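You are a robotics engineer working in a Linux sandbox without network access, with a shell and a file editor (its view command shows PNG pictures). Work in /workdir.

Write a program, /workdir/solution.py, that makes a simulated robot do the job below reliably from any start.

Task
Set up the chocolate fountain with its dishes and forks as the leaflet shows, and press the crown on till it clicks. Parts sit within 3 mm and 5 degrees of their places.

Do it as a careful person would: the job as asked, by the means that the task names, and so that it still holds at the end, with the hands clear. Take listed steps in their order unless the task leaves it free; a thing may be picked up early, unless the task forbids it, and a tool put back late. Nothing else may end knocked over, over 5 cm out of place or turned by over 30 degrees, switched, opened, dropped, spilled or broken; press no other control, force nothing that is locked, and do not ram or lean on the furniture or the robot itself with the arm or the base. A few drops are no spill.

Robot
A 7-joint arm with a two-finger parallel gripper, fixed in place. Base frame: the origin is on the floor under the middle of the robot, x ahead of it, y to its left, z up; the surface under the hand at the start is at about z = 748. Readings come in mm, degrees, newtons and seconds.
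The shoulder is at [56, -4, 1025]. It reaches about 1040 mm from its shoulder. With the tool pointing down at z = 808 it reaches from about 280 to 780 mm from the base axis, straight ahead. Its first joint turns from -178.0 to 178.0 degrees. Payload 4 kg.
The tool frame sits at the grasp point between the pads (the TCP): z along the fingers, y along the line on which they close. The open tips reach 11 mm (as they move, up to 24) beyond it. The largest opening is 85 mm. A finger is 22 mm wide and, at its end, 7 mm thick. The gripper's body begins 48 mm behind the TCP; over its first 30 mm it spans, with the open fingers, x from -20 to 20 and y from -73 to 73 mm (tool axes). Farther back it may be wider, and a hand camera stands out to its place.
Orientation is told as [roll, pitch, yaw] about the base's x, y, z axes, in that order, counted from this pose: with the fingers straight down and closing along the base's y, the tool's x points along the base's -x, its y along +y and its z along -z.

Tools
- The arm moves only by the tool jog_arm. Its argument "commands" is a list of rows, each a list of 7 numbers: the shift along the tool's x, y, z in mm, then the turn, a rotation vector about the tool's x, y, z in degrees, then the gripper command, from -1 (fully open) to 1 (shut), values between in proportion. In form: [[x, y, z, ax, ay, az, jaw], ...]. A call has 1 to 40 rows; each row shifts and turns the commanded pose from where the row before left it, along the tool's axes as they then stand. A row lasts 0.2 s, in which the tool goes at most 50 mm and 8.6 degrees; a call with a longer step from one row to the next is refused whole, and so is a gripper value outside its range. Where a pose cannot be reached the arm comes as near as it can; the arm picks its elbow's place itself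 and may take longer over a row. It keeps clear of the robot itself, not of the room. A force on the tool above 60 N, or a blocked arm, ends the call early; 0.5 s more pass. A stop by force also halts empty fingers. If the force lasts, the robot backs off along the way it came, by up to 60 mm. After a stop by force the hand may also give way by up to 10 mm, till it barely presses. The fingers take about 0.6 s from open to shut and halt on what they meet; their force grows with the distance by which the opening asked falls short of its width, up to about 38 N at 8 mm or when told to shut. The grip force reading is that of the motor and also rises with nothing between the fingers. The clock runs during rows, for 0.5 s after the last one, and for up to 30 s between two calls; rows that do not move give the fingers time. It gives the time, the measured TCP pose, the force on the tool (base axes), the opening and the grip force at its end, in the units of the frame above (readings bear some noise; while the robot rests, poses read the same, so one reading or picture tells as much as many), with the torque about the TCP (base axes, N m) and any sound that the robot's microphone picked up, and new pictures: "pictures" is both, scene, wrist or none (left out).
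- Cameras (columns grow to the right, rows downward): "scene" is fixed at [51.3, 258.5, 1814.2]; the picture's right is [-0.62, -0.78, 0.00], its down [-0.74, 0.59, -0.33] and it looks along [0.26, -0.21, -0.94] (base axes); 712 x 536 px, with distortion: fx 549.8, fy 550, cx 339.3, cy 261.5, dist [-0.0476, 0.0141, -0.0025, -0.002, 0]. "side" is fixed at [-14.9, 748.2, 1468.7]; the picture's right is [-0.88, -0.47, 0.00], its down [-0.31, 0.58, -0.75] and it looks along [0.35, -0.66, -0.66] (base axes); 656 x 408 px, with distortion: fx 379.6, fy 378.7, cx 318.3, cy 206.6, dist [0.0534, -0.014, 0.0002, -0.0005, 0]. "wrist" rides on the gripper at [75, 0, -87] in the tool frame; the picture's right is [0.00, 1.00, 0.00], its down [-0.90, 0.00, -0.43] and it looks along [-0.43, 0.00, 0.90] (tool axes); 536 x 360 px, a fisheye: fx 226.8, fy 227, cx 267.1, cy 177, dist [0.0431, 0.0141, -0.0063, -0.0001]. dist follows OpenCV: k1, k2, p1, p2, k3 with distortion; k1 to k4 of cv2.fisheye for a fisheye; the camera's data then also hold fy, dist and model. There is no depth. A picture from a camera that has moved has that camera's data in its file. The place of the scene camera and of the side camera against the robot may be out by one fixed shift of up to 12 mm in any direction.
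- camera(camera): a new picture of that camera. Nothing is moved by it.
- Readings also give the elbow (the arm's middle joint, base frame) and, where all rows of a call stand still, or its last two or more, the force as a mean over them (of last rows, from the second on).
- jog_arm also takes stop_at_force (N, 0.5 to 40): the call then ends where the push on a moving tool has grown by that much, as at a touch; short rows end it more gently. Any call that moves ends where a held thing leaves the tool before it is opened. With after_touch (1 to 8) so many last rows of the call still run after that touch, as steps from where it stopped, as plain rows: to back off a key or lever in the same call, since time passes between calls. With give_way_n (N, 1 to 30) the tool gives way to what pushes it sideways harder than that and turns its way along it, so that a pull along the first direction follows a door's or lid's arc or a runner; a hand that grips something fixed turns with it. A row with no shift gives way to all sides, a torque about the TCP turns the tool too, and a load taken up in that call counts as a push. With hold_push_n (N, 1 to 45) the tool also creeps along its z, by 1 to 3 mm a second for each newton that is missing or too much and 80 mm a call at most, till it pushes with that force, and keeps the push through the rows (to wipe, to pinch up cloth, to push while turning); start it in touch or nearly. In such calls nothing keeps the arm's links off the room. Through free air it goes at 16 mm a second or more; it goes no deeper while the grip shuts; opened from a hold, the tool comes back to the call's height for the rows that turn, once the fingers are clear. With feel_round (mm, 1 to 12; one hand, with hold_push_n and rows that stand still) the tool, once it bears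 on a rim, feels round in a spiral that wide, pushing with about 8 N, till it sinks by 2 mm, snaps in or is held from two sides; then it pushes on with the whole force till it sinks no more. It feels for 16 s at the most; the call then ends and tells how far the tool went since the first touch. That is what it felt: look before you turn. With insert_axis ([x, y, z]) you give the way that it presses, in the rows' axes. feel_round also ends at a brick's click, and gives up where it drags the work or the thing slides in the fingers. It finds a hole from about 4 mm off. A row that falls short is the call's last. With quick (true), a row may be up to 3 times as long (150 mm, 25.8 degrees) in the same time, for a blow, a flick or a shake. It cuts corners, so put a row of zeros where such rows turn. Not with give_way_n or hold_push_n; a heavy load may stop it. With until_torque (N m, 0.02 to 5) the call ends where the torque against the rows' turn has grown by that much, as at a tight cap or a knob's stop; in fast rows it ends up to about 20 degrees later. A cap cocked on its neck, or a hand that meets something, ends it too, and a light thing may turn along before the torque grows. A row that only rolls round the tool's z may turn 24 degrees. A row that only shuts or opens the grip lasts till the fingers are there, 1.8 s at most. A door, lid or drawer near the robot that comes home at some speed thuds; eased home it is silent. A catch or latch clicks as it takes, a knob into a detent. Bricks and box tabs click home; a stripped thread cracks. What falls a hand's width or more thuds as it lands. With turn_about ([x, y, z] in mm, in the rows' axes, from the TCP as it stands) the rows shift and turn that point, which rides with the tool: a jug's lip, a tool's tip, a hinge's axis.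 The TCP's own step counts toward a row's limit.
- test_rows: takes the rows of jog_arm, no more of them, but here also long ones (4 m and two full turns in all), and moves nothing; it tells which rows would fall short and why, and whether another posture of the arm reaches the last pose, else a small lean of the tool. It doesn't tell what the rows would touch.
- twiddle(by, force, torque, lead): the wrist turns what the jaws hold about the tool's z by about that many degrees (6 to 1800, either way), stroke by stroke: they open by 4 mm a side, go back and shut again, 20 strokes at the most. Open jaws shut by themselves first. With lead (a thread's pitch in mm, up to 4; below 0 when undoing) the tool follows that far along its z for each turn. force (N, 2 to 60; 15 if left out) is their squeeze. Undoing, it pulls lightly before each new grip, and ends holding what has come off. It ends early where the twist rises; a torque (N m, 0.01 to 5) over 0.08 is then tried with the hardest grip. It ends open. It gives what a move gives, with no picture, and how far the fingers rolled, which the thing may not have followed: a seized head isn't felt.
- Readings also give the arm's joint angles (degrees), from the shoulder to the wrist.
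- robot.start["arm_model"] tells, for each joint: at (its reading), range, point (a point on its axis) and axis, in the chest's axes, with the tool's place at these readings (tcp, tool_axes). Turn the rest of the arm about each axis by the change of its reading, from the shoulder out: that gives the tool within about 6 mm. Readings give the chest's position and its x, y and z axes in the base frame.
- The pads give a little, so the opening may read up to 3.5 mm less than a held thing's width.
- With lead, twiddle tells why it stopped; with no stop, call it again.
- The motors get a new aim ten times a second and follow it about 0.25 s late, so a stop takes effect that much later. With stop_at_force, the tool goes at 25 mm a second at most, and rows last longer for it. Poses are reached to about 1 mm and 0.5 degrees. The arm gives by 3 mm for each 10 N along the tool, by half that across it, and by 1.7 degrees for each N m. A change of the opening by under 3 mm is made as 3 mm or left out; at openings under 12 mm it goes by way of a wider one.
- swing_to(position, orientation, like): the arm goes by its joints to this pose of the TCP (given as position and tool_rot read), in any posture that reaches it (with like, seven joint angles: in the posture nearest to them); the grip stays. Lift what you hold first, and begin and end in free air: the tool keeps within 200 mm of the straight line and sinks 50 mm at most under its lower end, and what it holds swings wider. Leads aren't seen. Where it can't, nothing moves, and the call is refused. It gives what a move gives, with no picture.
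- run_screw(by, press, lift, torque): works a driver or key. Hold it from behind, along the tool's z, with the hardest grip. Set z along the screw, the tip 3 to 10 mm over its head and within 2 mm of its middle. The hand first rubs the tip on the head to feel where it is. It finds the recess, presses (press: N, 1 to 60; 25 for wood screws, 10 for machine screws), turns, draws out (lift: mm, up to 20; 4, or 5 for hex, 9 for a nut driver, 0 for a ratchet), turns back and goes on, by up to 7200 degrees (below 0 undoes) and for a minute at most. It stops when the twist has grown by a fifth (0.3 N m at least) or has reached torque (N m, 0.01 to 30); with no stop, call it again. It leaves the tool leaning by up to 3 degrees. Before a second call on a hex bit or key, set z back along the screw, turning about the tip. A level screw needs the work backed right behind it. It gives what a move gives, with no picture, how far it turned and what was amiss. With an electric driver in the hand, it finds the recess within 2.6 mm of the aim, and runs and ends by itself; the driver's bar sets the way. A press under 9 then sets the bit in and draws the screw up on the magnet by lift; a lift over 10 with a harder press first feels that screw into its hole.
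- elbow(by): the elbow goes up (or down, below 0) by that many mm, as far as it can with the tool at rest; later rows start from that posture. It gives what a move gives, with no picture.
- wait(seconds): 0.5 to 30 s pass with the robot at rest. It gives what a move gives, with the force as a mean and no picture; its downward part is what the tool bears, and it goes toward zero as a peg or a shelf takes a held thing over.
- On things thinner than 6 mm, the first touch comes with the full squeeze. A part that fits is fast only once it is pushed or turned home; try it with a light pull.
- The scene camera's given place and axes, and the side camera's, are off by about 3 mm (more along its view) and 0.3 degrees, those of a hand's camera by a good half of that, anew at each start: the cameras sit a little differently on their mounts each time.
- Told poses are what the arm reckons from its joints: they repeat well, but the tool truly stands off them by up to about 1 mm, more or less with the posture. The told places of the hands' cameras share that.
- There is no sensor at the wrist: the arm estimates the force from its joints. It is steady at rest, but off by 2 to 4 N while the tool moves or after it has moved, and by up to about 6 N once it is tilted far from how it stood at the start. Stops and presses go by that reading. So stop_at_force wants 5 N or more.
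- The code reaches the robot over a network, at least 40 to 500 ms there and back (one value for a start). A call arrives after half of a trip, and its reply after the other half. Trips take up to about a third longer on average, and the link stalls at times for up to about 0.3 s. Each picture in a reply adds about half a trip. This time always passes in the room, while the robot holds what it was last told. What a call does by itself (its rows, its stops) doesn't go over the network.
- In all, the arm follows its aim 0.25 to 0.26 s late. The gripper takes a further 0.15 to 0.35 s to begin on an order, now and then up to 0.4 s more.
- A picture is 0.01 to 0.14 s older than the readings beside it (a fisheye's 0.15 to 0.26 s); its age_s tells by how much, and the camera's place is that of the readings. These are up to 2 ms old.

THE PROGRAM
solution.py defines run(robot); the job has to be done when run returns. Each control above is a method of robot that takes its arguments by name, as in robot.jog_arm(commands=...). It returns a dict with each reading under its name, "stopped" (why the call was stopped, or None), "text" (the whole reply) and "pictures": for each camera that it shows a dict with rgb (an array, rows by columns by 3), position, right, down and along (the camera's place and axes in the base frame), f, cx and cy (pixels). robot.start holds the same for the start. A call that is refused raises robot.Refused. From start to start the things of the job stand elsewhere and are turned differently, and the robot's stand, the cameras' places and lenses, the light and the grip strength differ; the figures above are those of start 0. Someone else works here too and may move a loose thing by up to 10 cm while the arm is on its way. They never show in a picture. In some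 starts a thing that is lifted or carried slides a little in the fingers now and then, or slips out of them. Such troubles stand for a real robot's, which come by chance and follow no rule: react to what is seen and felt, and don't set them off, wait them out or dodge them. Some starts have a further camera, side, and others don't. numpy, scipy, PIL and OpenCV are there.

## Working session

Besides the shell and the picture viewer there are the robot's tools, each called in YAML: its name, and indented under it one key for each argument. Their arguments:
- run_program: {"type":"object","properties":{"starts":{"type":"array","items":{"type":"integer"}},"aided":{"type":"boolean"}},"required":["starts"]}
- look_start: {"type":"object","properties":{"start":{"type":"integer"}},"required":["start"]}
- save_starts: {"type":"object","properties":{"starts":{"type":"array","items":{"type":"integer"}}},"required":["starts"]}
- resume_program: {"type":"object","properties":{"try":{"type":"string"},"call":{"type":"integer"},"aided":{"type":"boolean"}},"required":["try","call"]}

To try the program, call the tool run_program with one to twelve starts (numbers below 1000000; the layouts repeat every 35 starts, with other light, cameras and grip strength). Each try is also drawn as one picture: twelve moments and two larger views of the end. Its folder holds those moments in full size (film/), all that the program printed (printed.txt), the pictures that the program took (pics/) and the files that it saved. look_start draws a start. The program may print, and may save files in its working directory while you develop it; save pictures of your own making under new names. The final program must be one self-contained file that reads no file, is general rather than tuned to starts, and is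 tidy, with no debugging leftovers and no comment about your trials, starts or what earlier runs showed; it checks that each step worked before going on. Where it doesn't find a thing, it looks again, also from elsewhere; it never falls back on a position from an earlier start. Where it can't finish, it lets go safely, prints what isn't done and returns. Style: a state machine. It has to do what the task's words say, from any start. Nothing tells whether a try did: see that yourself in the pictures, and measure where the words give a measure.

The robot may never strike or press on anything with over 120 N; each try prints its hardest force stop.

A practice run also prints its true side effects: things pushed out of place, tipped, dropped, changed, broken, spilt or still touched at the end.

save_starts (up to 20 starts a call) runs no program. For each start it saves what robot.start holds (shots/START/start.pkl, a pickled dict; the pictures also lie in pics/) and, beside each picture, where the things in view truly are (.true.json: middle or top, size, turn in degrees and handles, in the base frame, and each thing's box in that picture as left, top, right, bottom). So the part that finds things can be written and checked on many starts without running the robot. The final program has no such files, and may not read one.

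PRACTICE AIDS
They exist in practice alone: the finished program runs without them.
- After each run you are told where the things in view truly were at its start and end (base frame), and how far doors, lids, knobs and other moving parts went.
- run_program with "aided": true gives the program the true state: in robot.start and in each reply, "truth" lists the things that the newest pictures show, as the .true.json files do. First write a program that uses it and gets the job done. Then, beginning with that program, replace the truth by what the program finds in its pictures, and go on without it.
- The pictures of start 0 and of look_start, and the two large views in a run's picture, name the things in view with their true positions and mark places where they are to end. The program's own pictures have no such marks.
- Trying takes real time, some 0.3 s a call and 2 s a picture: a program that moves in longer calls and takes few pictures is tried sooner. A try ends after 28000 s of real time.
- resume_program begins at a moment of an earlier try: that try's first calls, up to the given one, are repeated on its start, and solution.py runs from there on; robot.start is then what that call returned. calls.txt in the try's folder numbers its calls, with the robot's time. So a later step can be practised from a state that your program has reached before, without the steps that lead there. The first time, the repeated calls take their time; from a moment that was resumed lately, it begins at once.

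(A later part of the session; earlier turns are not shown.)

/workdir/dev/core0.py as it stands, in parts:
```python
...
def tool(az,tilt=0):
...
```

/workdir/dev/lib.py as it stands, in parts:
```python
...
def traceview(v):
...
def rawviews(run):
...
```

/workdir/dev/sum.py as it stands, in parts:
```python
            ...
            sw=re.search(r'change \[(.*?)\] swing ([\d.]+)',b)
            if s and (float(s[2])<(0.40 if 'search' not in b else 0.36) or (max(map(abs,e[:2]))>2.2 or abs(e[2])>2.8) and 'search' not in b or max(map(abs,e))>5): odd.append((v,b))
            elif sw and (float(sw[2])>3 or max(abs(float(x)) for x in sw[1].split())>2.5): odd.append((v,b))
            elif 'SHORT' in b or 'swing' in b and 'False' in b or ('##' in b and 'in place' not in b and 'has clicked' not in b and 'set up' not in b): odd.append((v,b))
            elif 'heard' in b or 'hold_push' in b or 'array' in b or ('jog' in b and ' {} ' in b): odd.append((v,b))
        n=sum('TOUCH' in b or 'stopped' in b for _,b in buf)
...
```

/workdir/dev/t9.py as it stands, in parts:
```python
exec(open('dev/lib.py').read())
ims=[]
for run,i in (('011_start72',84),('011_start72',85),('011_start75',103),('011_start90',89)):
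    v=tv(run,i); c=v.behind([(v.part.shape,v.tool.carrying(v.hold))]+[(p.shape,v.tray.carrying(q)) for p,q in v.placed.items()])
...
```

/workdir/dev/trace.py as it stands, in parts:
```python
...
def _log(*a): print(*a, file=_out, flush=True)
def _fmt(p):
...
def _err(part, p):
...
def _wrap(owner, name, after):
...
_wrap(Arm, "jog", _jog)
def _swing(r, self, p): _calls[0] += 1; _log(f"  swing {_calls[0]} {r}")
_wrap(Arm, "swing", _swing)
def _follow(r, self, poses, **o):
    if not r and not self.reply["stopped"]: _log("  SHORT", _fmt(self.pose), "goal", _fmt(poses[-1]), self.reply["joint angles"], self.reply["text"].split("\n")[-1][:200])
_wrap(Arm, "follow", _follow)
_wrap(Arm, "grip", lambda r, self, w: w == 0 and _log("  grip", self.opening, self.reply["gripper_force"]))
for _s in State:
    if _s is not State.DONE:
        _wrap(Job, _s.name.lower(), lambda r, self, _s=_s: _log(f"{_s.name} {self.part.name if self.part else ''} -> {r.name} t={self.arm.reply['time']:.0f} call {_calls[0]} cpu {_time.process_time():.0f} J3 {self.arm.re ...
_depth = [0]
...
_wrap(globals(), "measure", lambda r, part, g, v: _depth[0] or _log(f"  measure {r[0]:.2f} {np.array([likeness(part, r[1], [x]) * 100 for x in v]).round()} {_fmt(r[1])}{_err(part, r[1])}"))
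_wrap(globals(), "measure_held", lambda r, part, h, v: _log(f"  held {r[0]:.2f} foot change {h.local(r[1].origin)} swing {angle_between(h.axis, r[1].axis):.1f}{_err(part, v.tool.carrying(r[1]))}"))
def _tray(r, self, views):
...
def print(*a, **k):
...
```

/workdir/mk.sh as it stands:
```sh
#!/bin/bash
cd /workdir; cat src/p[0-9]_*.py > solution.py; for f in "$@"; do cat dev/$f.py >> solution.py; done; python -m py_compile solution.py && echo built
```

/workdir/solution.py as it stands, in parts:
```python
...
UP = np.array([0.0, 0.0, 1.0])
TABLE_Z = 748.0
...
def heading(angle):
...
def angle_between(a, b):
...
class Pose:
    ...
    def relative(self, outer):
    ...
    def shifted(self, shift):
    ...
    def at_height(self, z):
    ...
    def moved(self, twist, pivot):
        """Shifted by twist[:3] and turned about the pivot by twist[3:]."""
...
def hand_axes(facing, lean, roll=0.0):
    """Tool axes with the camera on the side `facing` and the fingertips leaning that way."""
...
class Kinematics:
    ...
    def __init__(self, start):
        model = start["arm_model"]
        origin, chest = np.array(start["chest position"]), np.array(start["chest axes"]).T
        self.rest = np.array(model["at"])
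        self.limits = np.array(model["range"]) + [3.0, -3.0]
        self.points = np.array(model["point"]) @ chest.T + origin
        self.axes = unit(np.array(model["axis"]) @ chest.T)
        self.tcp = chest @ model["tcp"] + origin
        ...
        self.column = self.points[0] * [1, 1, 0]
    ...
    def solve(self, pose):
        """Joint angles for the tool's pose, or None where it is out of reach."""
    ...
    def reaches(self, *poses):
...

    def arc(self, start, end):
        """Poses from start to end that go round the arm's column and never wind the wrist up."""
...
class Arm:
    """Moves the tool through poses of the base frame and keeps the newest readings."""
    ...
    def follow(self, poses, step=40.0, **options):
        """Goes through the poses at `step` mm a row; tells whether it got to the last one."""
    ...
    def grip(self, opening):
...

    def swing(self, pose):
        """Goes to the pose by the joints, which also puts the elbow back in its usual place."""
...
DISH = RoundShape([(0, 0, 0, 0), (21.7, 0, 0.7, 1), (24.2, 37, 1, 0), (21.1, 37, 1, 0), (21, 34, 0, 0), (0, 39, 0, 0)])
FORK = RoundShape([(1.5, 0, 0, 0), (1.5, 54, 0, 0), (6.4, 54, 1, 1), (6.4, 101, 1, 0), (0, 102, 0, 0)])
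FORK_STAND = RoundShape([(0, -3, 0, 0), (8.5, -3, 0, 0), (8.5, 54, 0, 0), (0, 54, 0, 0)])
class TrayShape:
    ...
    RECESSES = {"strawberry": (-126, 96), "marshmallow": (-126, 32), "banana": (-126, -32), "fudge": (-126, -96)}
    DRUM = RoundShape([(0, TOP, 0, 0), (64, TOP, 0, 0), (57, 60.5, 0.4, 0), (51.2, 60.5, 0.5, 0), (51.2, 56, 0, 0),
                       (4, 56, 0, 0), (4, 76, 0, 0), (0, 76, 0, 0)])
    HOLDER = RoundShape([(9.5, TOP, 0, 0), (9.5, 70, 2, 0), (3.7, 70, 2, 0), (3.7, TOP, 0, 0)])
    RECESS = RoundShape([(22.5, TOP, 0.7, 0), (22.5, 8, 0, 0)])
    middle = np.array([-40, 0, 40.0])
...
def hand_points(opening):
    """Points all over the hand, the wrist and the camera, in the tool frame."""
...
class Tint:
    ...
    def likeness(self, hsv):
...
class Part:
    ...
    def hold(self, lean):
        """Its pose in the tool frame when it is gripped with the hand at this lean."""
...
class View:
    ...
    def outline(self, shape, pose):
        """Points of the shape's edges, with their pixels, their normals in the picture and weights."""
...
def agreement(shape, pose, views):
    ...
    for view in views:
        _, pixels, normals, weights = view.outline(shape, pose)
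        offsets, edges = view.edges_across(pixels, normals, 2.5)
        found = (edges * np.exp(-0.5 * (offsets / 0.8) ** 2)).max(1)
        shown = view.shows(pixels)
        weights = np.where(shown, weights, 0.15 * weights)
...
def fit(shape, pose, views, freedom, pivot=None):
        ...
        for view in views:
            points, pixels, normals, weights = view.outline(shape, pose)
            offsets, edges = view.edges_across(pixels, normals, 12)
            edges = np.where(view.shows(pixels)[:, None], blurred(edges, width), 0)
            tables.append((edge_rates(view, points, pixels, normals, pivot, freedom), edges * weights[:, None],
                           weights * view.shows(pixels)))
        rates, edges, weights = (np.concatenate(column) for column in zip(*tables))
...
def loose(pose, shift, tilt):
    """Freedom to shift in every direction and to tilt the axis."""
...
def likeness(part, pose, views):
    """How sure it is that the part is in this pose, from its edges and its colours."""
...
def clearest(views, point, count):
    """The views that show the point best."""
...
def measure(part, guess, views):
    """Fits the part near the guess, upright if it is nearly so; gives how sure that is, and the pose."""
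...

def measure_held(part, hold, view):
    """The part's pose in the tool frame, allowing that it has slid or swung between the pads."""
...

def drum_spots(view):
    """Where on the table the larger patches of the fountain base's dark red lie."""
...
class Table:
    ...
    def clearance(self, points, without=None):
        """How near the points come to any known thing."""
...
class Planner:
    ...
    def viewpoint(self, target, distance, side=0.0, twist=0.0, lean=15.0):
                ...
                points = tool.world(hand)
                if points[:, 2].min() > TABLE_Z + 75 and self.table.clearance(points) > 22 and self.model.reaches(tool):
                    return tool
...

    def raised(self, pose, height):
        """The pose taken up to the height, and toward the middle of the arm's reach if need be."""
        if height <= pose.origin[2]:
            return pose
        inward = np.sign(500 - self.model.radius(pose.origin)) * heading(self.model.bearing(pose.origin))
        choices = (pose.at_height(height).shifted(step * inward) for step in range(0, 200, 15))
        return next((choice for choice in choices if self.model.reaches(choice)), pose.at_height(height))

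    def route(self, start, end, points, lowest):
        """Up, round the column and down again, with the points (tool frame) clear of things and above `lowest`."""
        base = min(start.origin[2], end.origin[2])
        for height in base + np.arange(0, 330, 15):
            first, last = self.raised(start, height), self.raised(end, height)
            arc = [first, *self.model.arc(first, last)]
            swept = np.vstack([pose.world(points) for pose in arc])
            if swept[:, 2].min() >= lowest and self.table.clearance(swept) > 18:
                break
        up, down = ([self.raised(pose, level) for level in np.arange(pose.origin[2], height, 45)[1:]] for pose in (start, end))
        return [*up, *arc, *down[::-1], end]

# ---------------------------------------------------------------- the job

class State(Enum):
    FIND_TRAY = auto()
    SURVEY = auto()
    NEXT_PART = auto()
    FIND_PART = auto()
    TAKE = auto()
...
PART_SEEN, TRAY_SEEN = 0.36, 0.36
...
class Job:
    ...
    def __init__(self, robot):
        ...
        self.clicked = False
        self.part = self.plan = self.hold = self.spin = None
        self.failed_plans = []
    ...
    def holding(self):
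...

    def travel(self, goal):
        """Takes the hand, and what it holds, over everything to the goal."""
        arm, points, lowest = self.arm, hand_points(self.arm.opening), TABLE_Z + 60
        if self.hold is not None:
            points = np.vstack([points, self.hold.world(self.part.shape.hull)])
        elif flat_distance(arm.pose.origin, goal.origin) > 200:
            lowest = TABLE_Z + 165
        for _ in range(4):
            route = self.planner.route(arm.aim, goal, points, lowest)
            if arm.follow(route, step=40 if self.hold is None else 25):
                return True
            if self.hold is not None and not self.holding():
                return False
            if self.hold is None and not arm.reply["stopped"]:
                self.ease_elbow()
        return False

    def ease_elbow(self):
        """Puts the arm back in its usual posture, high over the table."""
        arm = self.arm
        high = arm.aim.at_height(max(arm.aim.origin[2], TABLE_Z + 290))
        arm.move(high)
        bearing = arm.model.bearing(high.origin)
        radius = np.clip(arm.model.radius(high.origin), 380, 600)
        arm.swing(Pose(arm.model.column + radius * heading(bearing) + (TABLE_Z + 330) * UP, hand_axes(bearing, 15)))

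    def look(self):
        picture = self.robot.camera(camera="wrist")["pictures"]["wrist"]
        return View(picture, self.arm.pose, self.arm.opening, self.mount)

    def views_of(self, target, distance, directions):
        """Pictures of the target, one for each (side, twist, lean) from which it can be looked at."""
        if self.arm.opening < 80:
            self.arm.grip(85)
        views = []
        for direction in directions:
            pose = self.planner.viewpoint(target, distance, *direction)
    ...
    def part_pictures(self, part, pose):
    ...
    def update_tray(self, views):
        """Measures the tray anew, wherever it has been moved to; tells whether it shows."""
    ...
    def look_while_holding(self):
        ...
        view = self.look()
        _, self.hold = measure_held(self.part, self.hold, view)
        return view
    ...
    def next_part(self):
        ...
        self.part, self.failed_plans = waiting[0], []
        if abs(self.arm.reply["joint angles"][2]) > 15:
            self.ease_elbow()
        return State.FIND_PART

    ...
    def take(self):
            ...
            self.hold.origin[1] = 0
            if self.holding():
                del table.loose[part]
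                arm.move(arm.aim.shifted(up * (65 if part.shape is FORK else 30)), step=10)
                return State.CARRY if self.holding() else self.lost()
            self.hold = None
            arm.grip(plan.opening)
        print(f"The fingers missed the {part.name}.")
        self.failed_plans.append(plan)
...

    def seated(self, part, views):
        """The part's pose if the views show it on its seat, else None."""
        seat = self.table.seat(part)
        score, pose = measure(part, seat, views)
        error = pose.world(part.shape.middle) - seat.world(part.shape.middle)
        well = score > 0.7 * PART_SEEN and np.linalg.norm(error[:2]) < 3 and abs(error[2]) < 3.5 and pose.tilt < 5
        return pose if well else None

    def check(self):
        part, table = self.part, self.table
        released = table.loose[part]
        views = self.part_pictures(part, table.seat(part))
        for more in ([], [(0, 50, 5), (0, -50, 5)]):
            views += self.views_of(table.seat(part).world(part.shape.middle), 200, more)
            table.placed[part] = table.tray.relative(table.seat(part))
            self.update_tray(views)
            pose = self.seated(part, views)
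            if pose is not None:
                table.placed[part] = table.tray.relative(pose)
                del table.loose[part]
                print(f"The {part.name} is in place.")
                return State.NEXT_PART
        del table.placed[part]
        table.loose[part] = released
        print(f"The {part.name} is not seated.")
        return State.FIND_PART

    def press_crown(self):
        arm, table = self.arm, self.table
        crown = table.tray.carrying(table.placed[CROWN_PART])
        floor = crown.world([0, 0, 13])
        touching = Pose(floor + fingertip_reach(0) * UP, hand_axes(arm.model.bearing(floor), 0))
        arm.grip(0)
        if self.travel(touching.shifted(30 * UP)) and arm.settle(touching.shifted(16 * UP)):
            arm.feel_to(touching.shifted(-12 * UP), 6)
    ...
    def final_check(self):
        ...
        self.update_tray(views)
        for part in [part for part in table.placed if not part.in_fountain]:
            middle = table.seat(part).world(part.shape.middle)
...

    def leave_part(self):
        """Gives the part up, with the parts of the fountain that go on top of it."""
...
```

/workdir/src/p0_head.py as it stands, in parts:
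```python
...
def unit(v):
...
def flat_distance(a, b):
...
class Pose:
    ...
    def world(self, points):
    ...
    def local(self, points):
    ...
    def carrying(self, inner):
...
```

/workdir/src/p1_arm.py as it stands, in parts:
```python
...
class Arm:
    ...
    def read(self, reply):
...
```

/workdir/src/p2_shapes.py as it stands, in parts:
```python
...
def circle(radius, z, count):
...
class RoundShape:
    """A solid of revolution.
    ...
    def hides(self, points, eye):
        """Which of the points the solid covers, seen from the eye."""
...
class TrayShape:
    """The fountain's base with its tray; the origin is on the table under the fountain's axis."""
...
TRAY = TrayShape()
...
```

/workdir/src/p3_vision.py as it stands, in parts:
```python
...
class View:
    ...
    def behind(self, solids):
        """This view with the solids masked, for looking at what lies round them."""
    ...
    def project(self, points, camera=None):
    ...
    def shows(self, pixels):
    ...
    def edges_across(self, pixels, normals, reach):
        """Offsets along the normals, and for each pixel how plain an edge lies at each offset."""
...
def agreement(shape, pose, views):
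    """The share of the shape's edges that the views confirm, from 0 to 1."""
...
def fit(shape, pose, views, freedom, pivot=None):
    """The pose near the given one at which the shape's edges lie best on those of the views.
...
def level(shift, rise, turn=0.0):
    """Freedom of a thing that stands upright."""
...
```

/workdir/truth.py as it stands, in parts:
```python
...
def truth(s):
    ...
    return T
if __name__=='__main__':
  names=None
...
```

View /workdir/v/m1.jpg

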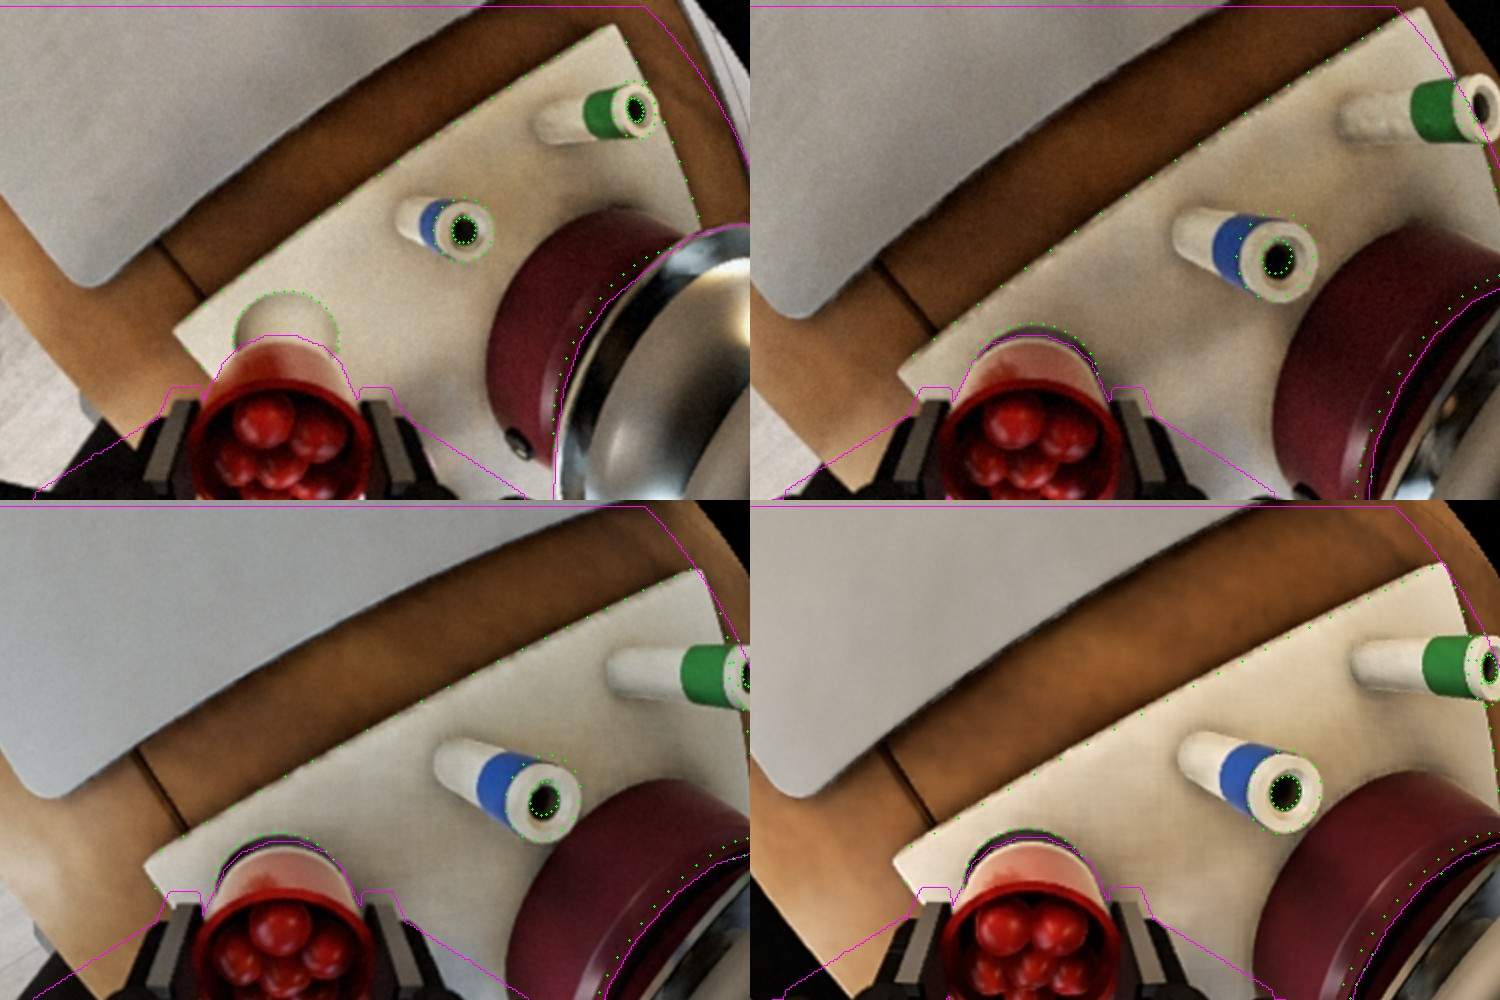

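```bash
cd /workdir; cat > dev/rings.py <<'E'
exec(open('dev/lib.py').read())
def ringmap(samples,shape,rs,zs):
    M=np.zeros((len(zs),len(rs))); N=M+1e-9
    for v,pose in samples:
        eye=pose.local(v.camera.origin)
        for i,z in enumerate(zs):
            P=[circle(r,z,24) for r in rs]; p=np.vstack([a for a,_ in P]); d=np.vstack([b for _,b in P])
            vis=~shape.hides(p+2.0*unit(eye-p),eye)
            w=pose.world(p); px=v.project(w); n=unit((v.project(w+.1*d@pose.turn.T)-px)[:,::-1]*[1,-1])
            o,e=v.edges_across(px,n,1.5); f=(e*np.exp(-.5*(o/.5)**2)).max(1); vis&=v.shows(px)
            M[i]+=(f*vis).reshape(len(rs),-1).sum(1); N[i]+=vis.reshape(len(rs),-1).sum(1)
    M=M/(N+0.03*N.max()); pk=(M==cv2.dilate(M,np.ones((7,5))))
    return sorted([(round(float(M[i,j]),2),round(float(rs[j]),1),round(float(zs[i]),1)) for i,j in zip(*np.nonzero(pk))],reverse=True)[:8]
if __name__=='__main__':
    H=[];D=[]
    for run in ('010','011_start72','011_start75','011_start90'):
        R=rawviews(run)
        for i in range(20,len(R)-12,4):
            v=traceview(R[i])
            if flat_distance(v.camera.origin,v.tray.origin)>200: continue
            sol=[(p.shape,v.tray.carrying(q)) for p,q in v.placed.items()]+([(v.part.shape,v.tool.carrying(v.hold))] if v.hold else [])
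            c=v.behind(sol); T=fit(TRAY,v.tray,[c],level(1,.5,.2))
            if agreement(TRAY,T,[c])<.45: continue
            D.append((c,T))
            H+=[(c,T.carrying(Pose(np.array([x,y,0.])))) for x,y in TRAY.HOLDERS.values() if c.shows(c.project(T.world([x,y,70]))) and np.linalg.norm(T.world([x,y,70])-c.camera.origin)<230]
    print(len(D),len(H))
    print(ringmap(H,TRAY.HOLDER,np.arange(2.4,11,.2),np.arange(40,73,.5)))
    print(ringmap(D,TRAY.DRUM,np.arange(58,70,.3),np.arange(12,30,.5)))
    print(ringmap(D,TRAY.DRUM,np.arange(48,64,.3),np.arange(50,64,.5)))
E
python dev/rings.py
```

```text
50 36
[(0.65, 8.8, 52.5), (0.64, 4.0, 70.5), (0.47, 8.6, 72.0), (0.39, 8.0, 67.0), (0.38, 7.4, 66.5), (0.27, 5.4, 72.5), (0.21, 5.8, 61.5), (0.14, 4.6, 43.5)]
[(0.59, 67.6, 16.0), (0.12, 62.5, 12.5), (0.07, 64.3, 29.0), (0.06, 69.7, 12.0), (0.06, 63.7, 23.0), (0.06, 62.8, 26.0), (0.06, 62.2, 22.5), (0.05, 64.6, 19.0)]
[(0.41, 56.7, 50.0), (0.35, 52.8, 59.5), (0.33, 52.2, 53.5), (0.32, 55.5, 63.0), (0.32, 55.2, 57.0), (0.32, 54.6, 62.0), (0.29, 48.0, 61.5), (0.22, 61.5, 57.0)]
```

```bash
cd /workdir; cat > dev/t10.py <<'E'
exec(open('dev/lib.py').read())
S=[]
for run in ('010','011_start72','011_start75','011_start90'):
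    R=rawviews(run)
    for i in range(14,len(R)-12,3):
        v=traceview(R[i]); t=v.truth.get('chocolate fountain base')
        if flat_distance(v.camera.origin,v.tray.origin)>200 or not t: continue
        sol=[(p.shape,v.tray.carrying(q)) for p,q in v.placed.items()]+([(v.part.shape,v.tool.carrying(v.hold))] if v.hold else [])
        c=v.behind(sol); S.append((run,c,v.tray,np.array(t['centre'])))
print(len(S))
def test(name,holder,drum):
    TrayShape.HOLDER=RoundShape(holder); TrayShape.DRUM=RoundShape(drum); T=TrayShape(); sc=[]; E={}
    for run,c,p,t in S:
        q=fit(T,p,[c],level(1.5,.7,.3)); sc.append(agreement(T,q,[c])); E.setdefault(run,[]).append(q.world([-40,0,38])-t)
    print(name,np.percentile(sc,[0,10,50]),'sd',np.mean([np.std(e,0) for e in E.values()],0),'z',np.mean([np.mean(e,0)[2] for e in E.values()]).round(2))
D0=[(0,16,0,0),(64,16,0,0),(57,60.5,.4,0),(51.2,60.5,.5,0),(51.2,56,0,0),(4,56,0,0),(4,76,0,0),(0,76,0,0)]
D1=[(0,16,0,0),(67.6,16,1,0),(56,60,0,0),(52.3,60,.4,0),(52.3,56,0,0),(4,56,0,0),(4,76,0,0),(0,76,0,0)]
H0=[(9.5,16,0,0),(9.5,70,2,0),(3.7,70,2,0),(3.7,16,0,0)]
test('old',H0,D0); test('drum',H0,D1)
for r,z,rb,zb in ((8.8,71,4,70.5),(8.8,70,4,70),(9,70,3.7,69),(9,72,4,70.5),(8.8,72,3.7,70),(8.8,72,3.5,69)):
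    test((r,z,rb,zb),[(8.8,16,0,0),(8.8,52.5,1.5,0),(r,z,1.5,0),(rb,zb,2,0),(rb,16,0,0)],D1)
E
python dev/t10.py
```

```text
82
old [0.38 0.45 0.56] sd [0.46 0.41 0.48] z -0.4
drum [0.41 0.48 0.59] sd [0.43 0.36 0.51] z -0.42
(8.8, 71, 4, 70.5) [0.43 0.53 0.63] sd [0.41 0.36 0.42] z -0.5
(8.8, 70, 4, 70) [0.43 0.5  0.63] sd [0.41 0.35 0.5 ] z -0.4
(9, 70, 3.7, 69) [0.42 0.48 0.62] sd [0.43 0.35 0.56] z -0.29
(9, 72, 4, 70.5) [0.41 0.54 0.63] sd [0.41 0.37 0.4 ] z -0.64
(8.8, 72, 3.7, 70) [0.41 0.53 0.63] sd [0.4  0.37 0.4 ] z -0.53
(8.8, 72, 3.5, 69) [0.41 0.51 0.62] sd [0.4  0.36 0.41] z -0.5
```

```bash
cd /workdir; python - <<'E'
def sub(p,*pairs):
    s=open(p).read()
    for a,b in zip(pairs[::2],pairs[1::2]):
        assert s.count(a)==1,(p,a,s.count(a)); s=s.replace(a,b)
    open(p,'w').write(s)
def between(p,a,b,new):
    s=open(p).read(); i=s.index(a); j=s.index(b,i+1) if b else len(s); open(p,'w').write(s[:i]+new+s[j:])
open('dev/ed.py','w').write('''def sub(p,*pairs):
    s=open(p).read()
    for a,b in zip(pairs[::2],pairs[1::2]):
        assert s.count(a)==1,(p,a,s.count(a)); s=s.replace(a,b)
    open(p,'w').write(s)
def between(p,a,b,new):
    s=open(p).read(); i=s.index(a); j=s.index(b,i+1) if b else len(s); open(p,'w').write(s[:i]+new+s[j:])
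P0,P1,P2,P3,P4,P5=['/workdir/src/'+n+'.py' for n in ('p0_head','p1_arm','p2_shapes','p3_vision','p4_plan','p5_job')]
''')
exec(open('dev/ed.py').read())
between(P2,"    DRUM = RoundShape","    RECESS = ",'''    DRUM = RoundShape([(0, TOP, 0, 0), (67.6, TOP, 1, 0), (56, 60, 0, 0), (52.3, 60, 0.4, 0), (52.3, 56, 0, 0),
                       (4, 56, 0, 0), (4, 76, 0, 0), (0, 76, 0, 0)])
    HOLDER = RoundShape([(8.8, TOP, 0, 0), (8.8, 52.5, 1.5, 0), (8.8, 71, 1.5, 0), (4, 70.5, 2, 0), (4, TOP, 0, 0)])
''')
sub(P2,"(6.4, 54, 1, 1), (6.4, 101, 1, 0), (0, 102, 0, 0)])","(6.4, 54, 1, 1), (6.4, 100, 0.5, 0), (5.2, 102, 0.7, 0),\n                   (0, 102, 0, 0)])")
sub(P3,'''        _, pixels, normals, weights = view.outline(shape, pose)
        offsets, edges = view.edges_across(pixels, normals, 2.5)
        found = (edges * np.exp(-0.5 * (offsets / 0.8) ** 2)).max(1)
''','''        points, pixels, normals, weights = view.outline(shape, pose)
        offsets, edges = view.edges_across(pixels, normals, 2.5)
        tolerance = np.maximum(0.8, 0.55 * view.focal[0] / np.linalg.norm(points - view.camera.origin, axis=1))
        found = (edges * np.exp(-0.5 * (offsets / tolerance[:, None]) ** 2)).max(1)
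''')
between(P3,"def measure_held","def drum_spots",'''class Imprint:
    """The edges of a part just as they show once it is gripped, to tell later whether it has slid."""

    def __init__(self, shape, pose, view):
        eye = pose.local(view.camera.origin)
        points, directions, weights = shape.contours(eye)
        _, pixels, normals, _ = view.outline(shape, pose)
        offsets, edges = view.edges_across(pixels, normals, 3.5)
        edges = edges * np.exp(-0.5 * (offsets / 2.5) ** 2)
        sideways = unit(np.cross(directions, points - eye))
        rates = ((view.project(pose.world(points + 0.1 * sideways)) - pixels) * normals).sum(1) * 10
        points = points + sideways * (offsets[edges.argmax(1)] / rates)[:, None]
        plain = edges.max(1) > 0.1
        self.edges = points[plain], directions[plain], (weights * edges.max(1))[plain]

    def contours(self, eye):
        return self.edges


def fit_held(part, shape, hold, view, shift, swing):
    """Fits a gripped part, which can only slide along the pads and swing between them."""
    pose, closing = view.tool.carrying(hold), view.tool.turn[:, 1]
    sideways, none = np.cross(pose.axis, closing), np.zeros(3)
    freedom = np.block([[shift * pose.axis, none], [0.7 * shift * sideways, none], [0.2 * closing, none],
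                        [none, swing * closing], [none, 0.2 * swing * sideways]])
    pose = fit(shape, pose, [view], freedom, part.grip_band[1] * UP)
    return agreement(shape, pose, [view]), view.tool.relative(pose)


def measure_held(part, imprint, hold, view):
    """The part's pose in the tool frame, allowing that it has slid or swung between the pads."""
    pivot = part.grip_band[1] * UP

    def merit(result):
        score, pose = result
        slid = np.linalg.norm(pose.world(pivot) - hold.world(pivot))
        return score - 0.003 * slid - 0.006 * min(angle_between(pose.axis, hold.axis), 10)

    steady = fit_held(part, imprint, hold, view, 0.4, 0.2 if part.shape.height > 50 else 0.7)
    guesses = [hold.moved(np.r_[-slide * hold.axis, 0, swing, 0], hold.world(pivot))
               for slide in (0, 5, 10, 16) for swing in (0, -7, 7, -18, 18)]
    best = max((fit_held(part, imprint, guess, view, 2.5, 3.5) for guess in guesses), key=merit)
    return best if merit(best) > steady[0] + 0.05 else steady


''')
sub(P1,'''    def arc(self''','''    def at_ease(self, pose):
        """Whether the arm reaches the pose with its elbow and its wrist both well bent."""
        joints = self.solve(pose)
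        return joints is not None and joints[3] > 14 and joints[5] > 18

    def arc(self''',
'''    def swing(self''','''    def lift_elbow(self):
        """Takes the elbow back to its highest place, from which it drifts in long moves."""
        if abs(self.reply["joint angles"][2]) > 10:
            self.read(self.robot.elbow(by=150))

    def swing(self''')
sub(P4,"self.table.clearance(points) > 22 and self.model.reaches(tool):","self.table.clearance(points) > 22 and self.model.at_ease(tool):")
between(P4,"    def raised(",None,'''    def raised(self, pose, height):
        """The pose taken up to the height, and toward the middle of the arm's reach if need be."""
        if height <= pose.origin[2]:
            return pose
        inward = np.sign(500 - self.model.radius(pose.origin)) * heading(self.model.bearing(pose.origin))
        choices = (pose.at_height(height).shifted(step * inward) for step in range(0, 200, 15))
        return next((choice for choice in choices if self.model.reaches(choice)), pose.at_height(height))

    def route(self, start, end, points, lowest, easy):
        """The way up and round the column, and the way down to the end.

        The points (tool frame) go clear of things and above `lowest`; an easy way also keeps the wrist bent.
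        """
        def passable(arc, easy):
            swept = np.vstack([pose.world(points) for pose in arc])
            return (swept[:, 2].min() >= lowest and self.table.clearance(swept) > 18
                    and (not easy or all(self.model.solve(pose) is not None and self.model.solve(pose)[5] > 18 for pose in arc[::2])))

        heights = min(start.origin[2], end.origin[2]) + np.arange(0, 330, 15)
        for height, bent in [(height, easy and height < TABLE_Z + 300) for height in heights]:
            first, last = self.raised(start, height), self.raised(end, height)
            arc = [first, *self.model.arc(first, last)]
            if passable(arc, bent):
                break
        up, down = ([self.raised(pose, level) for level in np.arange(pose.origin[2], height, 39)] for pose in (start, end))
        return up[1:] + arc, down[::-1]
''')
sub(P4,'''        def passable(arc, easy):
            swept = np.vstack([pose.world(points) for pose in arc])
            return (swept[:, 2].min() >= lowest and self.table.clearance(swept) > 18
                    and (not easy or all(self.model.solve(pose) is not None and self.model.solve(pose)[5] > 18 for pose in arc[::2])))

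        heights = min(start.origin[2], end.origin[2]) + np.arange(0, 330, 15)
        for height, bent in [(height, easy and height < TABLE_Z + 300) for height in heights]:
            first, last = self.raised(start, height), self.raised(end, height)
            arc = [first, *self.model.arc(first, last)]
            if passable(arc, bent):
                break
''','''        for height in min(start.origin[2], end.origin[2]) + np.arange(0, 330, 15):
            first, last = self.raised(start, height), self.raised(end, height)
            arc = [first, *self.model.arc(first, last)]
            swept = np.vstack([pose.world(points) for pose in arc])
            if swept[:, 2].min() < lowest or self.table.clearance(swept) < 18:
                continue
            if not easy or height > TABLE_Z + 300 or all(self.model.wrist_bent(pose) for pose in arc[::2]):
                break
''',"self.model.at_ease(tool)","self.model.wrist_bent(tool)")
between(P1,"    def at_ease","    def arc(",'''    def wrist_bent(self, pose):
        """Whether the arm reaches the pose with its wrist bent enough not to turn over on the way on."""
        joints = self.solve(pose)
        return joints is not None and joints[5] > 18

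''')
sub(P1,'''        self.points = ''','''        self.limits[3, 0] += 7.0
        self.points = ''')
between(P5,"    def travel(","    def look(",'''    def travel(self, goal):
        """Takes the hand, and what it holds, over everything to the goal."""
        arm, points, lowest = self.arm, hand_points(self.arm.opening), TABLE_Z + 60
        empty = self.hold is None
        if not empty:
            points = np.vstack([points, self.hold.world(self.part.shape.hull)])
        elif flat_distance(arm.pose.origin, goal.origin) > 200:
            lowest = TABLE_Z + 165
        step = 40 if empty else 25
        for _ in range(3):
            over, down = self.planner.route(arm.aim, goal, points, lowest, empty)
            if arm.follow(over, step):
                arm.lift_elbow()
                if not down or arm.follow(down, step):
                    return True
            if not empty and not self.holding():
                return False
            if arm.reply["stopped"]:
                lowest += 80
            else:
                self.unwind()
        return False

    def rise(self, height):
        arm = self.arm
        arm.follow([self.planner.raised(arm.aim, level) for level in np.linspace(arm.aim.origin[2], height, 5)])

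    def unwind(self):
        """Puts the arm back in its usual posture, high over the table."""
        arm = self.arm
        height = TABLE_Z + 300 + (0 if self.hold is None else self.part.shape.height)
        self.rise(height)
        bearing, radius = arm.model.bearing(arm.aim.origin), np.clip(arm.model.radius(arm.aim.origin), 380, 600)
        arm.swing(Pose(arm.model.column + radius * heading(bearing) + height * UP, hand_axes(bearing, 15)))

''')
sub(P5,"        _, self.hold = measure_held(self.part, self.hold, view)","        _, self.hold = measure_held(self.part, self.imprint, self.hold, view)",
"self.part = self.plan = self.hold = self.spin = None","self.part = self.plan = self.hold = self.imprint = self.spin = None",
'''        if abs(self.arm.reply["joint angles"][2]) > 15:
            self.ease_elbow()
''','''        if abs(self.arm.reply["joint angles"][4]) > 120:
            self.unwind()
''',
'''            if self.holding():
                del table.loose[part]
''','''            if self.holding():
                view = self.look()
                if pose.tilt > 1:
                    _, self.hold = fit_held(part, part.shape, self.hold, view, 1, 2)
                self.imprint = Imprint(part.shape, view.tool.carrying(self.hold), view)
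                del table.loose[part]
''',
'''        self.arm.grip(85)
        self.ease_elbow()
''','''        self.rise(TABLE_Z + 300)
''')
between(P5,"    def seated(","    def press_crown",'''    def seated(self, part, views):
        """The part's pose if the views show it on its seat, else None."""
        def on_seat(pose):
            error = pose.world(part.shape.middle) - seat.world(part.shape.middle)
            return np.linalg.norm(error[:2]) < 3 and abs(error[2]) < 3.5 and pose.tilt < 5

        seat = self.table.seat(part)
        snug = fit(part.shape, seat, views, level(0.8, 0.6))
        snug_score = likeness(part, snug, views)
        free_score, free = measure(part, seat, views)
        rather_elsewhere = free_score > snug_score + 0.1 and not on_seat(free)
        return snug if snug_score > 0.7 * PART_SEEN and on_seat(snug) and not rather_elsewhere else None

    def confirm(self, part):
        """Looks closely whether the part is on its seat, and notes what it finds."""
        table = self.table
        table.placed[part] = table.tray.relative(table.seat(part))
        views = self.part_pictures(part, table.seat(part))
        for more in ([], [(0, 50, 5), (0, -50, 5)]):
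            views += self.views_of(table.seat(part).world(part.shape.middle), 200, more)
            pose = self.seated(part, views) if views and self.update_tray(views) else None
            if pose is not None:
                table.placed[part] = table.tray.relative(pose)
                table.loose.pop(part, None)
                return True
        table.loose.setdefault(part, table.seat(part))
        del table.placed[part]
        print(f"The {part.name} is not seated.")
        return False

    def check(self):
        return State.NEXT_PART if self.confirm(self.part) else State.FIND_PART

''')
between(P5,"        for part in [part for part in table.placed if not","    def leave_part",'''        doubtful = [part for part in table.placed if not part.in_fountain and self.seated(
            part, clearest(views, table.seat(part).world(part.shape.middle), 2)) is None]
        return State.FINISH if all([self.confirm(part) for part in doubtful]) else State.NEXT_PART

''')
sub('dev/trace.py',"lambda r, part, h, v: _log(f\"  held","lambda r, part, im, h, v: _log(f\"  held",
'_wrap(Arm, "swing", _swing)','''_wrap(Arm, "swing", _swing)
_le = Arm.lift_elbow
def _le2(self):
    b = self.reply; _le(self)
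    if self.reply is not b:
        _calls[0] += 1; _log(f"  elbow {_calls[0]} {b['joint angles']} -> {self.reply['joint angles']} dt {self.reply['time'] - b['time']:.1f} moved {np.array(self.reply['position']) - b['position']}")
Arm.lift_elbow = _le2
_wrap(Job, "seated", lambda r, self, part, v: _log(f"  seated {part.name} {likeness(part, r, v) if r else 0:.2f} {_fmt(r)}{_err(part, r)}"))''',
'_log(f"  swing {_calls[0]} {r}")','_log(f"  swing {_calls[0]} {r} {self.reply[\'joint angles\']}")')
E
./mk.sh trace; grep -n "ease_elbow" solution.py
```

```text
built
```

```bash
cd /workdir; python - <<'E'
exec(open('dev/ed.py').read())
sub(P5,'''            pose = self.seated(part, views) if views and self.update_tray(views) else None
''','''            if not views:
                continue
            self.update_tray(views)
            pose = self.seated(part, views)
''')
sub('dev/sum.py',"(measure|held|search [a-z ]+|tray \\w+)","(measure|held|search [a-z ]+|seated [a-z ]+|tray \\w+)",
"            if s and (float","            if m[1] in ('CHECK','FINAL_CHECK') and b.startswith('  measure'): continue\n            if s and (float",
"(0.40 if 'search' not in b else 0.36)","(0.55 if 'held' in b else 0.36 if 'se' in b[:4] else 0.42)",
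"            elif 'SHORT' in b or","            elif 'SHORT' in b and m[1]!='PRESS_CROWN' or",
"elif 'heard' in b or 'hold_push' in b or","elif 'heard' in b and 'hold_push' not in b or")
E
./mk.sh trace
```

```text
built
```

run_program:
  starts: [73,76,82,87]
  aided: true

```text
start 73: the program crashed; ended at 11 s after 3 calls; force stops 0; side effects: none; picture: runs/012_start73/film.png
truly, at the start (base frame, mm): chocolate fountain base middle [335.0, 318.0, 786.0], turned -45.0 degrees; fountain basin middle [115.0, 620.0, 775.0], turned -42.0 degrees; spiral auger middle [618.0, 177.0, 825.0], turned -45.0 degrees; fountain tower middle [554.0, 241.0, 828.0], turned -45.0 degrees; large fountain tier middle [113.0, 423.0, 776.0], turned -42.0 degrees; middle fountain tier middle [-77.0, 531.0, 770.0], turned -35.0 degrees; small fountain tier middle [237.0, 535.0, 773.0], turned -42.0 degrees; strawberry dish middle [567.0, -91.0, 775.0], turned 145.0 degrees; marshmallow dish middle [368.0, 48.0, 774.0], turned 34.0 degrees; banana dish middle [429.0, -11.0, 774.0], turned -40.0 degrees; fudge dish middle [457.0, 62.0, 780.0], turned -45.0 degrees; blue dipping fork middle [621.0, 40.0, 814.0], turned -45.0 degrees; green dipping fork middle [527.0, 133.0, 814.0], turned -45.0 degrees; orange dipping fork middle [481.0, 180.0, 814.0], turned -45.0 degrees; purple dipping fork middle [574.0, 86.0, 814.0], turned -45.0 degrees; fountain crown middle [682.0, 113.0, 772.0], turned -45.0 degrees
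truly, at the end (base frame, mm): chocolate fountain base middle [335.0, 318.0, 786.0], turned -45.0 degrees; fountain basin middle [115.0, 620.0, 775.0], turned -42.0 degrees; spiral auger middle [618.0, 177.0, 825.0], turned -45.0 degrees; fountain tower middle [554.0, 241.0, 828.0], turned -45.0 degrees; large fountain tier middle [113.0, 423.0, 776.0], turned -42.0 degrees; middle fountain tier middle [-77.0, 531.0, 770.0], turned -35.0 degrees; small fountain tier middle [237.0, 535.0, 773.0], turned -42.0 degrees; strawberry dish middle [567.0, -91.0, 775.0], turned 145.0 degrees; marshmallow dish middle [368.0, 48.0, 774.0], turned 34.0 degrees; banana dish middle [429.0, -11.0, 774.0], turned -40.0 degrees; fudge dish middle [457.0, 62.0, 780.0], turned -45.0 degrees; blue dipping fork middle [621.0, 40.0, 814.0], turned -45.0 degrees; green dipping fork middle [527.0, 133.0, 814.0], turned -45.0 degrees; orange dipping fork middle [481.0, 180.0, 814.0], turned -45.0 degrees; purple dipping fork middle [574.0, 86.0, 814.0], turned -45.0 degrees; fountain crown middle [682.0, 113.0, 772.0], turned -45.0 degrees
Traceback (most recent call last):
  File "solution.py", line 1690, in run
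    try: _run(robot)
         ~~~~^^^^^^^
  File "solution.py", line 1606, in run
    Job(robot).run()
    ~~~~~~~~~~~~~~^^
  File "solution.py", line 1209, in run
    state = getattr(self, state.name.lower())()
  File "solution.py", line 1630, in g
    r = f(*a, **k); after(r, *a, **k); return r
  File "solution.py", line 1341, in find_tray
    views = self.views_of(self.table.tray.world([-20, 0, 60]), 220, [(0, -60, 5), (0, 0, 35), (0, 60, 5)])
  File "solution.py", line 1266, in views_of
    if pose is not None and self.travel(pose):
                            ~~~~~~~~~~~^^^^^^
  File "solution.py", line 1231, in travel
    if arm.follow(over, step):
       ~~~~~~~~~~^^^^^^^^^^^^
  File "solution.py", line 1630, in g
    r = f(*a, **k); after(r, *a, **k); return r
                    ~~~~~^^^^^^^^^^^^
TypeError: _follow() takes 3 positional arguments but 4 were given

start 76: the program crashed; ended at 11 s after 3 calls; force stops 0; side effects: none; picture: runs/012_start76/film.png
truly, at the start (base frame, mm): chocolate fountain base middle [300.0, 354.0, 786.0], turned -45.0 degrees; fountain basin middle [91.0, 646.0, 775.0], turned -43.0 degrees; spiral auger middle [583.0, 212.0, 825.0], turned -45.0 degrees; fountain tower middle [519.0, 276.0, 828.0], turned -45.0 degrees; large fountain tier middle [84.0, 449.0, 776.0], turned -43.0 degrees; middle fountain tier middle [-47.0, 505.0, 775.0], turned -30.0 degrees; small fountain tier middle [211.0, 557.0, 773.0], turned -43.0 degrees; strawberry dish middle [442.0, -16.0, 775.0], turned -139.0 degrees; marshmallow dish middle [308.0, 113.0, 774.0], turned -168.0 degrees; banana dish middle [485.0, -60.0, 775.0], turned 51.0 degrees; fudge dish middle [398.0, 78.0, 780.0], turned 162.0 degrees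; blue dipping fork middle [585.0, 75.0, 814.0], turned -45.0 degrees; green dipping fork middle [492.0, 168.0, 814.0], turned -45.0 degrees; orange dipping fork middle [445.0, 215.0, 814.0], turned -45.0 degrees; purple dipping fork middle [539.0, 122.0, 814.0], turned -45.0 degrees; fountain crown middle [646.0, 148.0, 772.0], turned -45.0 degrees
truly, at the end (base frame, mm): chocolate fountain base middle [300.0, 354.0, 786.0], turned -45.0 degrees; fountain basin middle [91.0, 646.0, 775.0], turned -43.0 degrees; spiral auger middle [583.0, 212.0, 825.0], turned -45.0 degrees; fountain tower middle [519.0, 276.0, 828.0], turned -45.0 degrees; large fountain tier middle [84.0, 449.0, 776.0], turned -43.0 degrees; middle fountain tier middle [-47.0, 505.0, 775.0], turned -30.0 degrees; small fountain tier middle [211.0, 557.0, 773.0], turned -43.0 degrees; strawberry dish middle [442.0, -16.0, 775.0], turned -139.0 degrees; marshmallow dish middle [308.0, 113.0, 774.0], turned -168.0 degrees; banana dish middle [485.0, -60.0, 775.0], turned 51.0 degrees; fudge dish middle [398.0, 78.0, 780.0], turned 162.0 degrees; blue dipping fork middle [585.0, 75.0, 814.0], turned -45.0 degrees; green dipping fork middle [492.0, 168.0, 814.0], turned -45.0 degrees; orange dipping fork middle [445.0, 215.0, 814.0], turned -45.0 degrees; purple dipping fork middle [539.0, 122.0, 814.0], turned -45.0 degrees; fountain crown middle [646.0, 148.0, 772.0], turned -45.0 degrees
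Traceback (most recent call last):
  File "solution.py", line 1690, in run
    try: _run(robot)
         ~~~~^^^^^^^
  File "solution.py", line 1606, in run
    Job(robot).run()
    ~~~~~~~~~~~~~~^^
  File "solution.py", line 1209, in run
    state = getattr(self, state.name.lower())()
  File "solution.py", line 1630, in g
    r = f(*a, **k); after(r, *a, **k); return r
  File "solution.py", line 1341, in find_tray
    views = self.views_of(self.table.tray.world([-20, 0, 60]), 220, [(0, -60, 5), (0, 0, 35), (0, 60, 5)])
  File "solution.py", line 1266, in views_of
    if pose is not None and self.travel(pose):
                            ~~~~~~~~~~~^^^^^^
  File "solution.py", line 1231, in travel
    if arm.follow(over, step):
       ~~~~~~~~~~^^^^^^^^^^^^
  File "solution.py", line 1630, in g
    r = f(*a, **k); after(r, *a, **k); return r
                    ~~~~~^^^^^^^^^^^^
TypeError: _follow() takes 3 positional arguments but 4 were given

start 82: the program crashed; ended at 12 s after 3 calls; force stops 0; side effects: none; picture: runs/012_start82/film.png
truly, at the start (base frame, mm): chocolate fountain base middle [300.0, 495.0, 786.0], turned -45.0 degrees; fountain basin middle [98.0, 787.0, 775.0], turned -49.0 degrees; spiral auger middle [583.0, 354.0, 825.0], turned -45.0 degrees; fountain tower middle [272.0, 291.0, 816.0], turned 55.0 degrees; large fountain tier middle [73.0, 592.0, 776.0], turned -49.0 degrees; middle fountain tier middle [-32.0, 696.0, 775.0], turned -49.0 degrees; small fountain tier middle [209.0, 688.0, 773.0], turned -49.0 degrees; strawberry dish middle [468.0, 193.0, 780.0], turned -45.0 degrees; marshmallow dish middle [375.0, 286.0, 780.0], turned -45.0 degrees; banana dish middle [493.0, 73.0, 775.0], turned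 28.0 degrees; fudge dish middle [421.0, 239.0, 780.0], turned -45.0 degrees; blue dipping fork middle [585.0, 217.0, 814.0], turned -45.0 degrees; green dipping fork middle [492.0, 310.0, 814.0], turned -45.0 degrees; orange dipping fork middle [445.0, 357.0, 814.0], turned -45.0 degrees; purple dipping fork middle [539.0, 263.0, 814.0], turned -45.0 degrees; fountain crown middle [363.0, 195.0, 760.0], turned -125.0 degrees
truly, at the end (base frame, mm): chocolate fountain base middle [300.0, 495.0, 786.0], turned -45.0 degrees; fountain basin middle [98.0, 787.0, 775.0], turned -49.0 degrees; spiral auger middle [583.0, 354.0, 825.0], turned -45.0 degrees; fountain tower middle [272.0, 291.0, 816.0], turned 55.0 degrees; large fountain tier middle [73.0, 592.0, 776.0], turned -49.0 degrees; middle fountain tier middle [-32.0, 696.0, 775.0], turned -49.0 degrees; small fountain tier middle [209.0, 688.0, 773.0], turned -49.0 degrees; strawberry dish middle [468.0, 193.0, 780.0], turned -45.0 degrees; marshmallow dish middle [375.0, 286.0, 780.0], turned -45.0 degrees; banana dish middle [493.0, 73.0, 775.0], turned 28.0 degrees; fudge dish middle [421.0, 239.0, 780.0], turned -45.0 degrees; blue dipping fork middle [585.0, 217.0, 814.0], turned -45.0 degrees; green dipping fork middle [492.0, 310.0, 814.0], turned -45.0 degrees; orange dipping fork middle [445.0, 357.0, 814.0], turned -45.0 degrees; purple dipping fork middle [539.0, 263.0, 814.0], turned -45.0 degrees; fountain crown middle [363.0, 195.0, 760.0], turned -125.0 degrees
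Traceback (most recent call last):
  File "solution.py", line 1690, in run
    try: _run(robot)
         ~~~~^^^^^^^
  File "solution.py", line 1606, in run
    Job(robot).run()
    ~~~~~~~~~~~~~~^^
  File "solution.py", line 1209, in run
    state = getattr(self, state.name.lower())()
  File "solution.py", line 1630, in g
    r = f(*a, **k); after(r, *a, **k); return r
  File "solution.py", line 1341, in find_tray
    views = self.views_of(self.table.tray.world([-20, 0, 60]), 220, [(0, -60, 5), (0, 0, 35), (0, 60, 5)])
  File "solution.py", line 1266, in views_of
    if pose is not None and self.travel(pose):
                            ~~~~~~~~~~~^^^^^^
  File "solution.py", line 1231, in travel
    if arm.follow(over, step):
       ~~~~~~~~~~^^^^^^^^^^^^
  File "solution.py", line 1630, in g
    r = f(*a, **k); after(r, *a, **k); return r
                    ~~~~~^^^^^^^^^^^^
TypeError: _follow() takes 3 positional arguments but 4 were given

start 87: the program crashed; ended at 13 s after 3 calls; force stops 0; side effects: none; picture: runs/012_start87/film.png
truly, at the start (base frame, mm): chocolate fountain base middle [264.0, 530.0, 786.0], turned -45.0 degrees; fountain basin middle [59.0, 834.0, 775.0], turned -45.0 degrees; spiral auger middle [547.0, 389.0, 825.0], turned -45.0 degrees; fountain tower middle [484.0, 453.0, 828.0], turned -45.0 degrees; large fountain tier middle [47.0, 638.0, 776.0], turned -45.0 degrees; middle fountain tier middle [-141.0, 744.0, 770.0], turned 160.0 degrees; small fountain tier middle [177.0, 742.0, 773.0], turned -45.0 degrees; strawberry dish middle [368.0, 191.0, 774.0], turned -61.0 degrees; marshmallow dish middle [295.0, 302.0, 780.0], turned -77.0 degrees; banana dish middle [512.0, 104.0, 771.0], turned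 47.0 degrees; fudge dish middle [386.0, 274.0, 780.0], turned -45.0 degrees; blue dipping fork middle [550.0, 252.0, 814.0], turned -45.0 degrees; green dipping fork middle [457.0, 345.0, 814.0], turned -45.0 degrees; orange dipping fork middle [410.0, 392.0, 814.0], turned -45.0 degrees; purple dipping fork middle [503.0, 298.0, 814.0], turned -45.0 degrees; fountain crown middle [611.0, 325.0, 772.0], turned -45.0 degrees
truly, at the end (base frame, mm): chocolate fountain base middle [264.0, 530.0, 786.0], turned -45.0 degrees; fountain basin middle [59.0, 834.0, 775.0], turned -45.0 degrees; spiral auger middle [547.0, 389.0, 825.0], turned -45.0 degrees; fountain tower middle [484.0, 453.0, 828.0], turned -45.0 degrees; large fountain tier middle [47.0, 638.0, 776.0], turned -45.0 degrees; middle fountain tier middle [-141.0, 744.0, 770.0], turned 160.0 degrees; small fountain tier middle [177.0, 742.0, 773.0], turned -45.0 degrees; strawberry dish middle [368.0, 191.0, 774.0], turned -61.0 degrees; marshmallow dish middle [295.0, 302.0, 780.0], turned -77.0 degrees; banana dish middle [512.0, 104.0, 771.0], turned 47.0 degrees; fudge dish middle [386.0, 274.0, 780.0], turned -45.0 degrees; blue dipping fork middle [550.0, 252.0, 814.0], turned -45.0 degrees; green dipping fork middle [457.0, 345.0, 814.0], turned -45.0 degrees; orange dipping fork middle [410.0, 392.0, 814.0], turned -45.0 degrees; purple dipping fork middle [503.0, 298.0, 814.0], turned -45.0 degrees; fountain crown middle [611.0, 325.0, 772.0], turned -45.0 degrees
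Traceback (most recent call last):
  File "solution.py", line 1690, in run
    try: _run(robot)
         ~~~~^^^^^^^
  File "solution.py", line 1606, in run
    Job(robot).run()
    ~~~~~~~~~~~~~~^^
  File "solution.py", line 1209, in run
    state = getattr(self, state.name.lower())()
  File "solution.py", line 1630, in g
    r = f(*a, **k); after(r, *a, **k); return r
  File "solution.py", line 1341, in find_tray
    views = self.views_of(self.table.tray.world([-20, 0, 60]), 220, [(0, -60, 5), (0, 0, 35), (0, 60, 5)])
  File "solution.py", line 1266, in views_of
    if pose is not None and self.travel(pose):
                            ~~~~~~~~~~~^^^^^^
  File "solution.py", line 1231, in travel
    if arm.follow(over, step):
       ~~~~~~~~~~^^^^^^^^^^^^
  File "solution.py", line 1630, in g
    r = f(*a, **k); after(r, *a, **k); return r
                    ~~~~~^^^^^^^^^^^^
TypeError: _follow() takes 3 positional arguments but 4 were given
```

```bash
cd /workdir; python dev/sum.py runs/012*; grep -h "elbow" runs/012_start73/trace.txt | head -8 | cut -c1-170
```

```text
== runs/012_start73
== runs/012_start76
== runs/012_start82
== runs/012_start87
```

```bash
cd /workdir; sed -i 's/def _follow(r, self, poses, \*\*o)/def _follow(r, self, poses, *a, **o)/' dev/trace.py; rm -rf runs/012*/pics; ./mk.sh trace; python -m pyflakes solution.py 2>&1 | head
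```

```text
built
python3.13: No module named pyflakes
```

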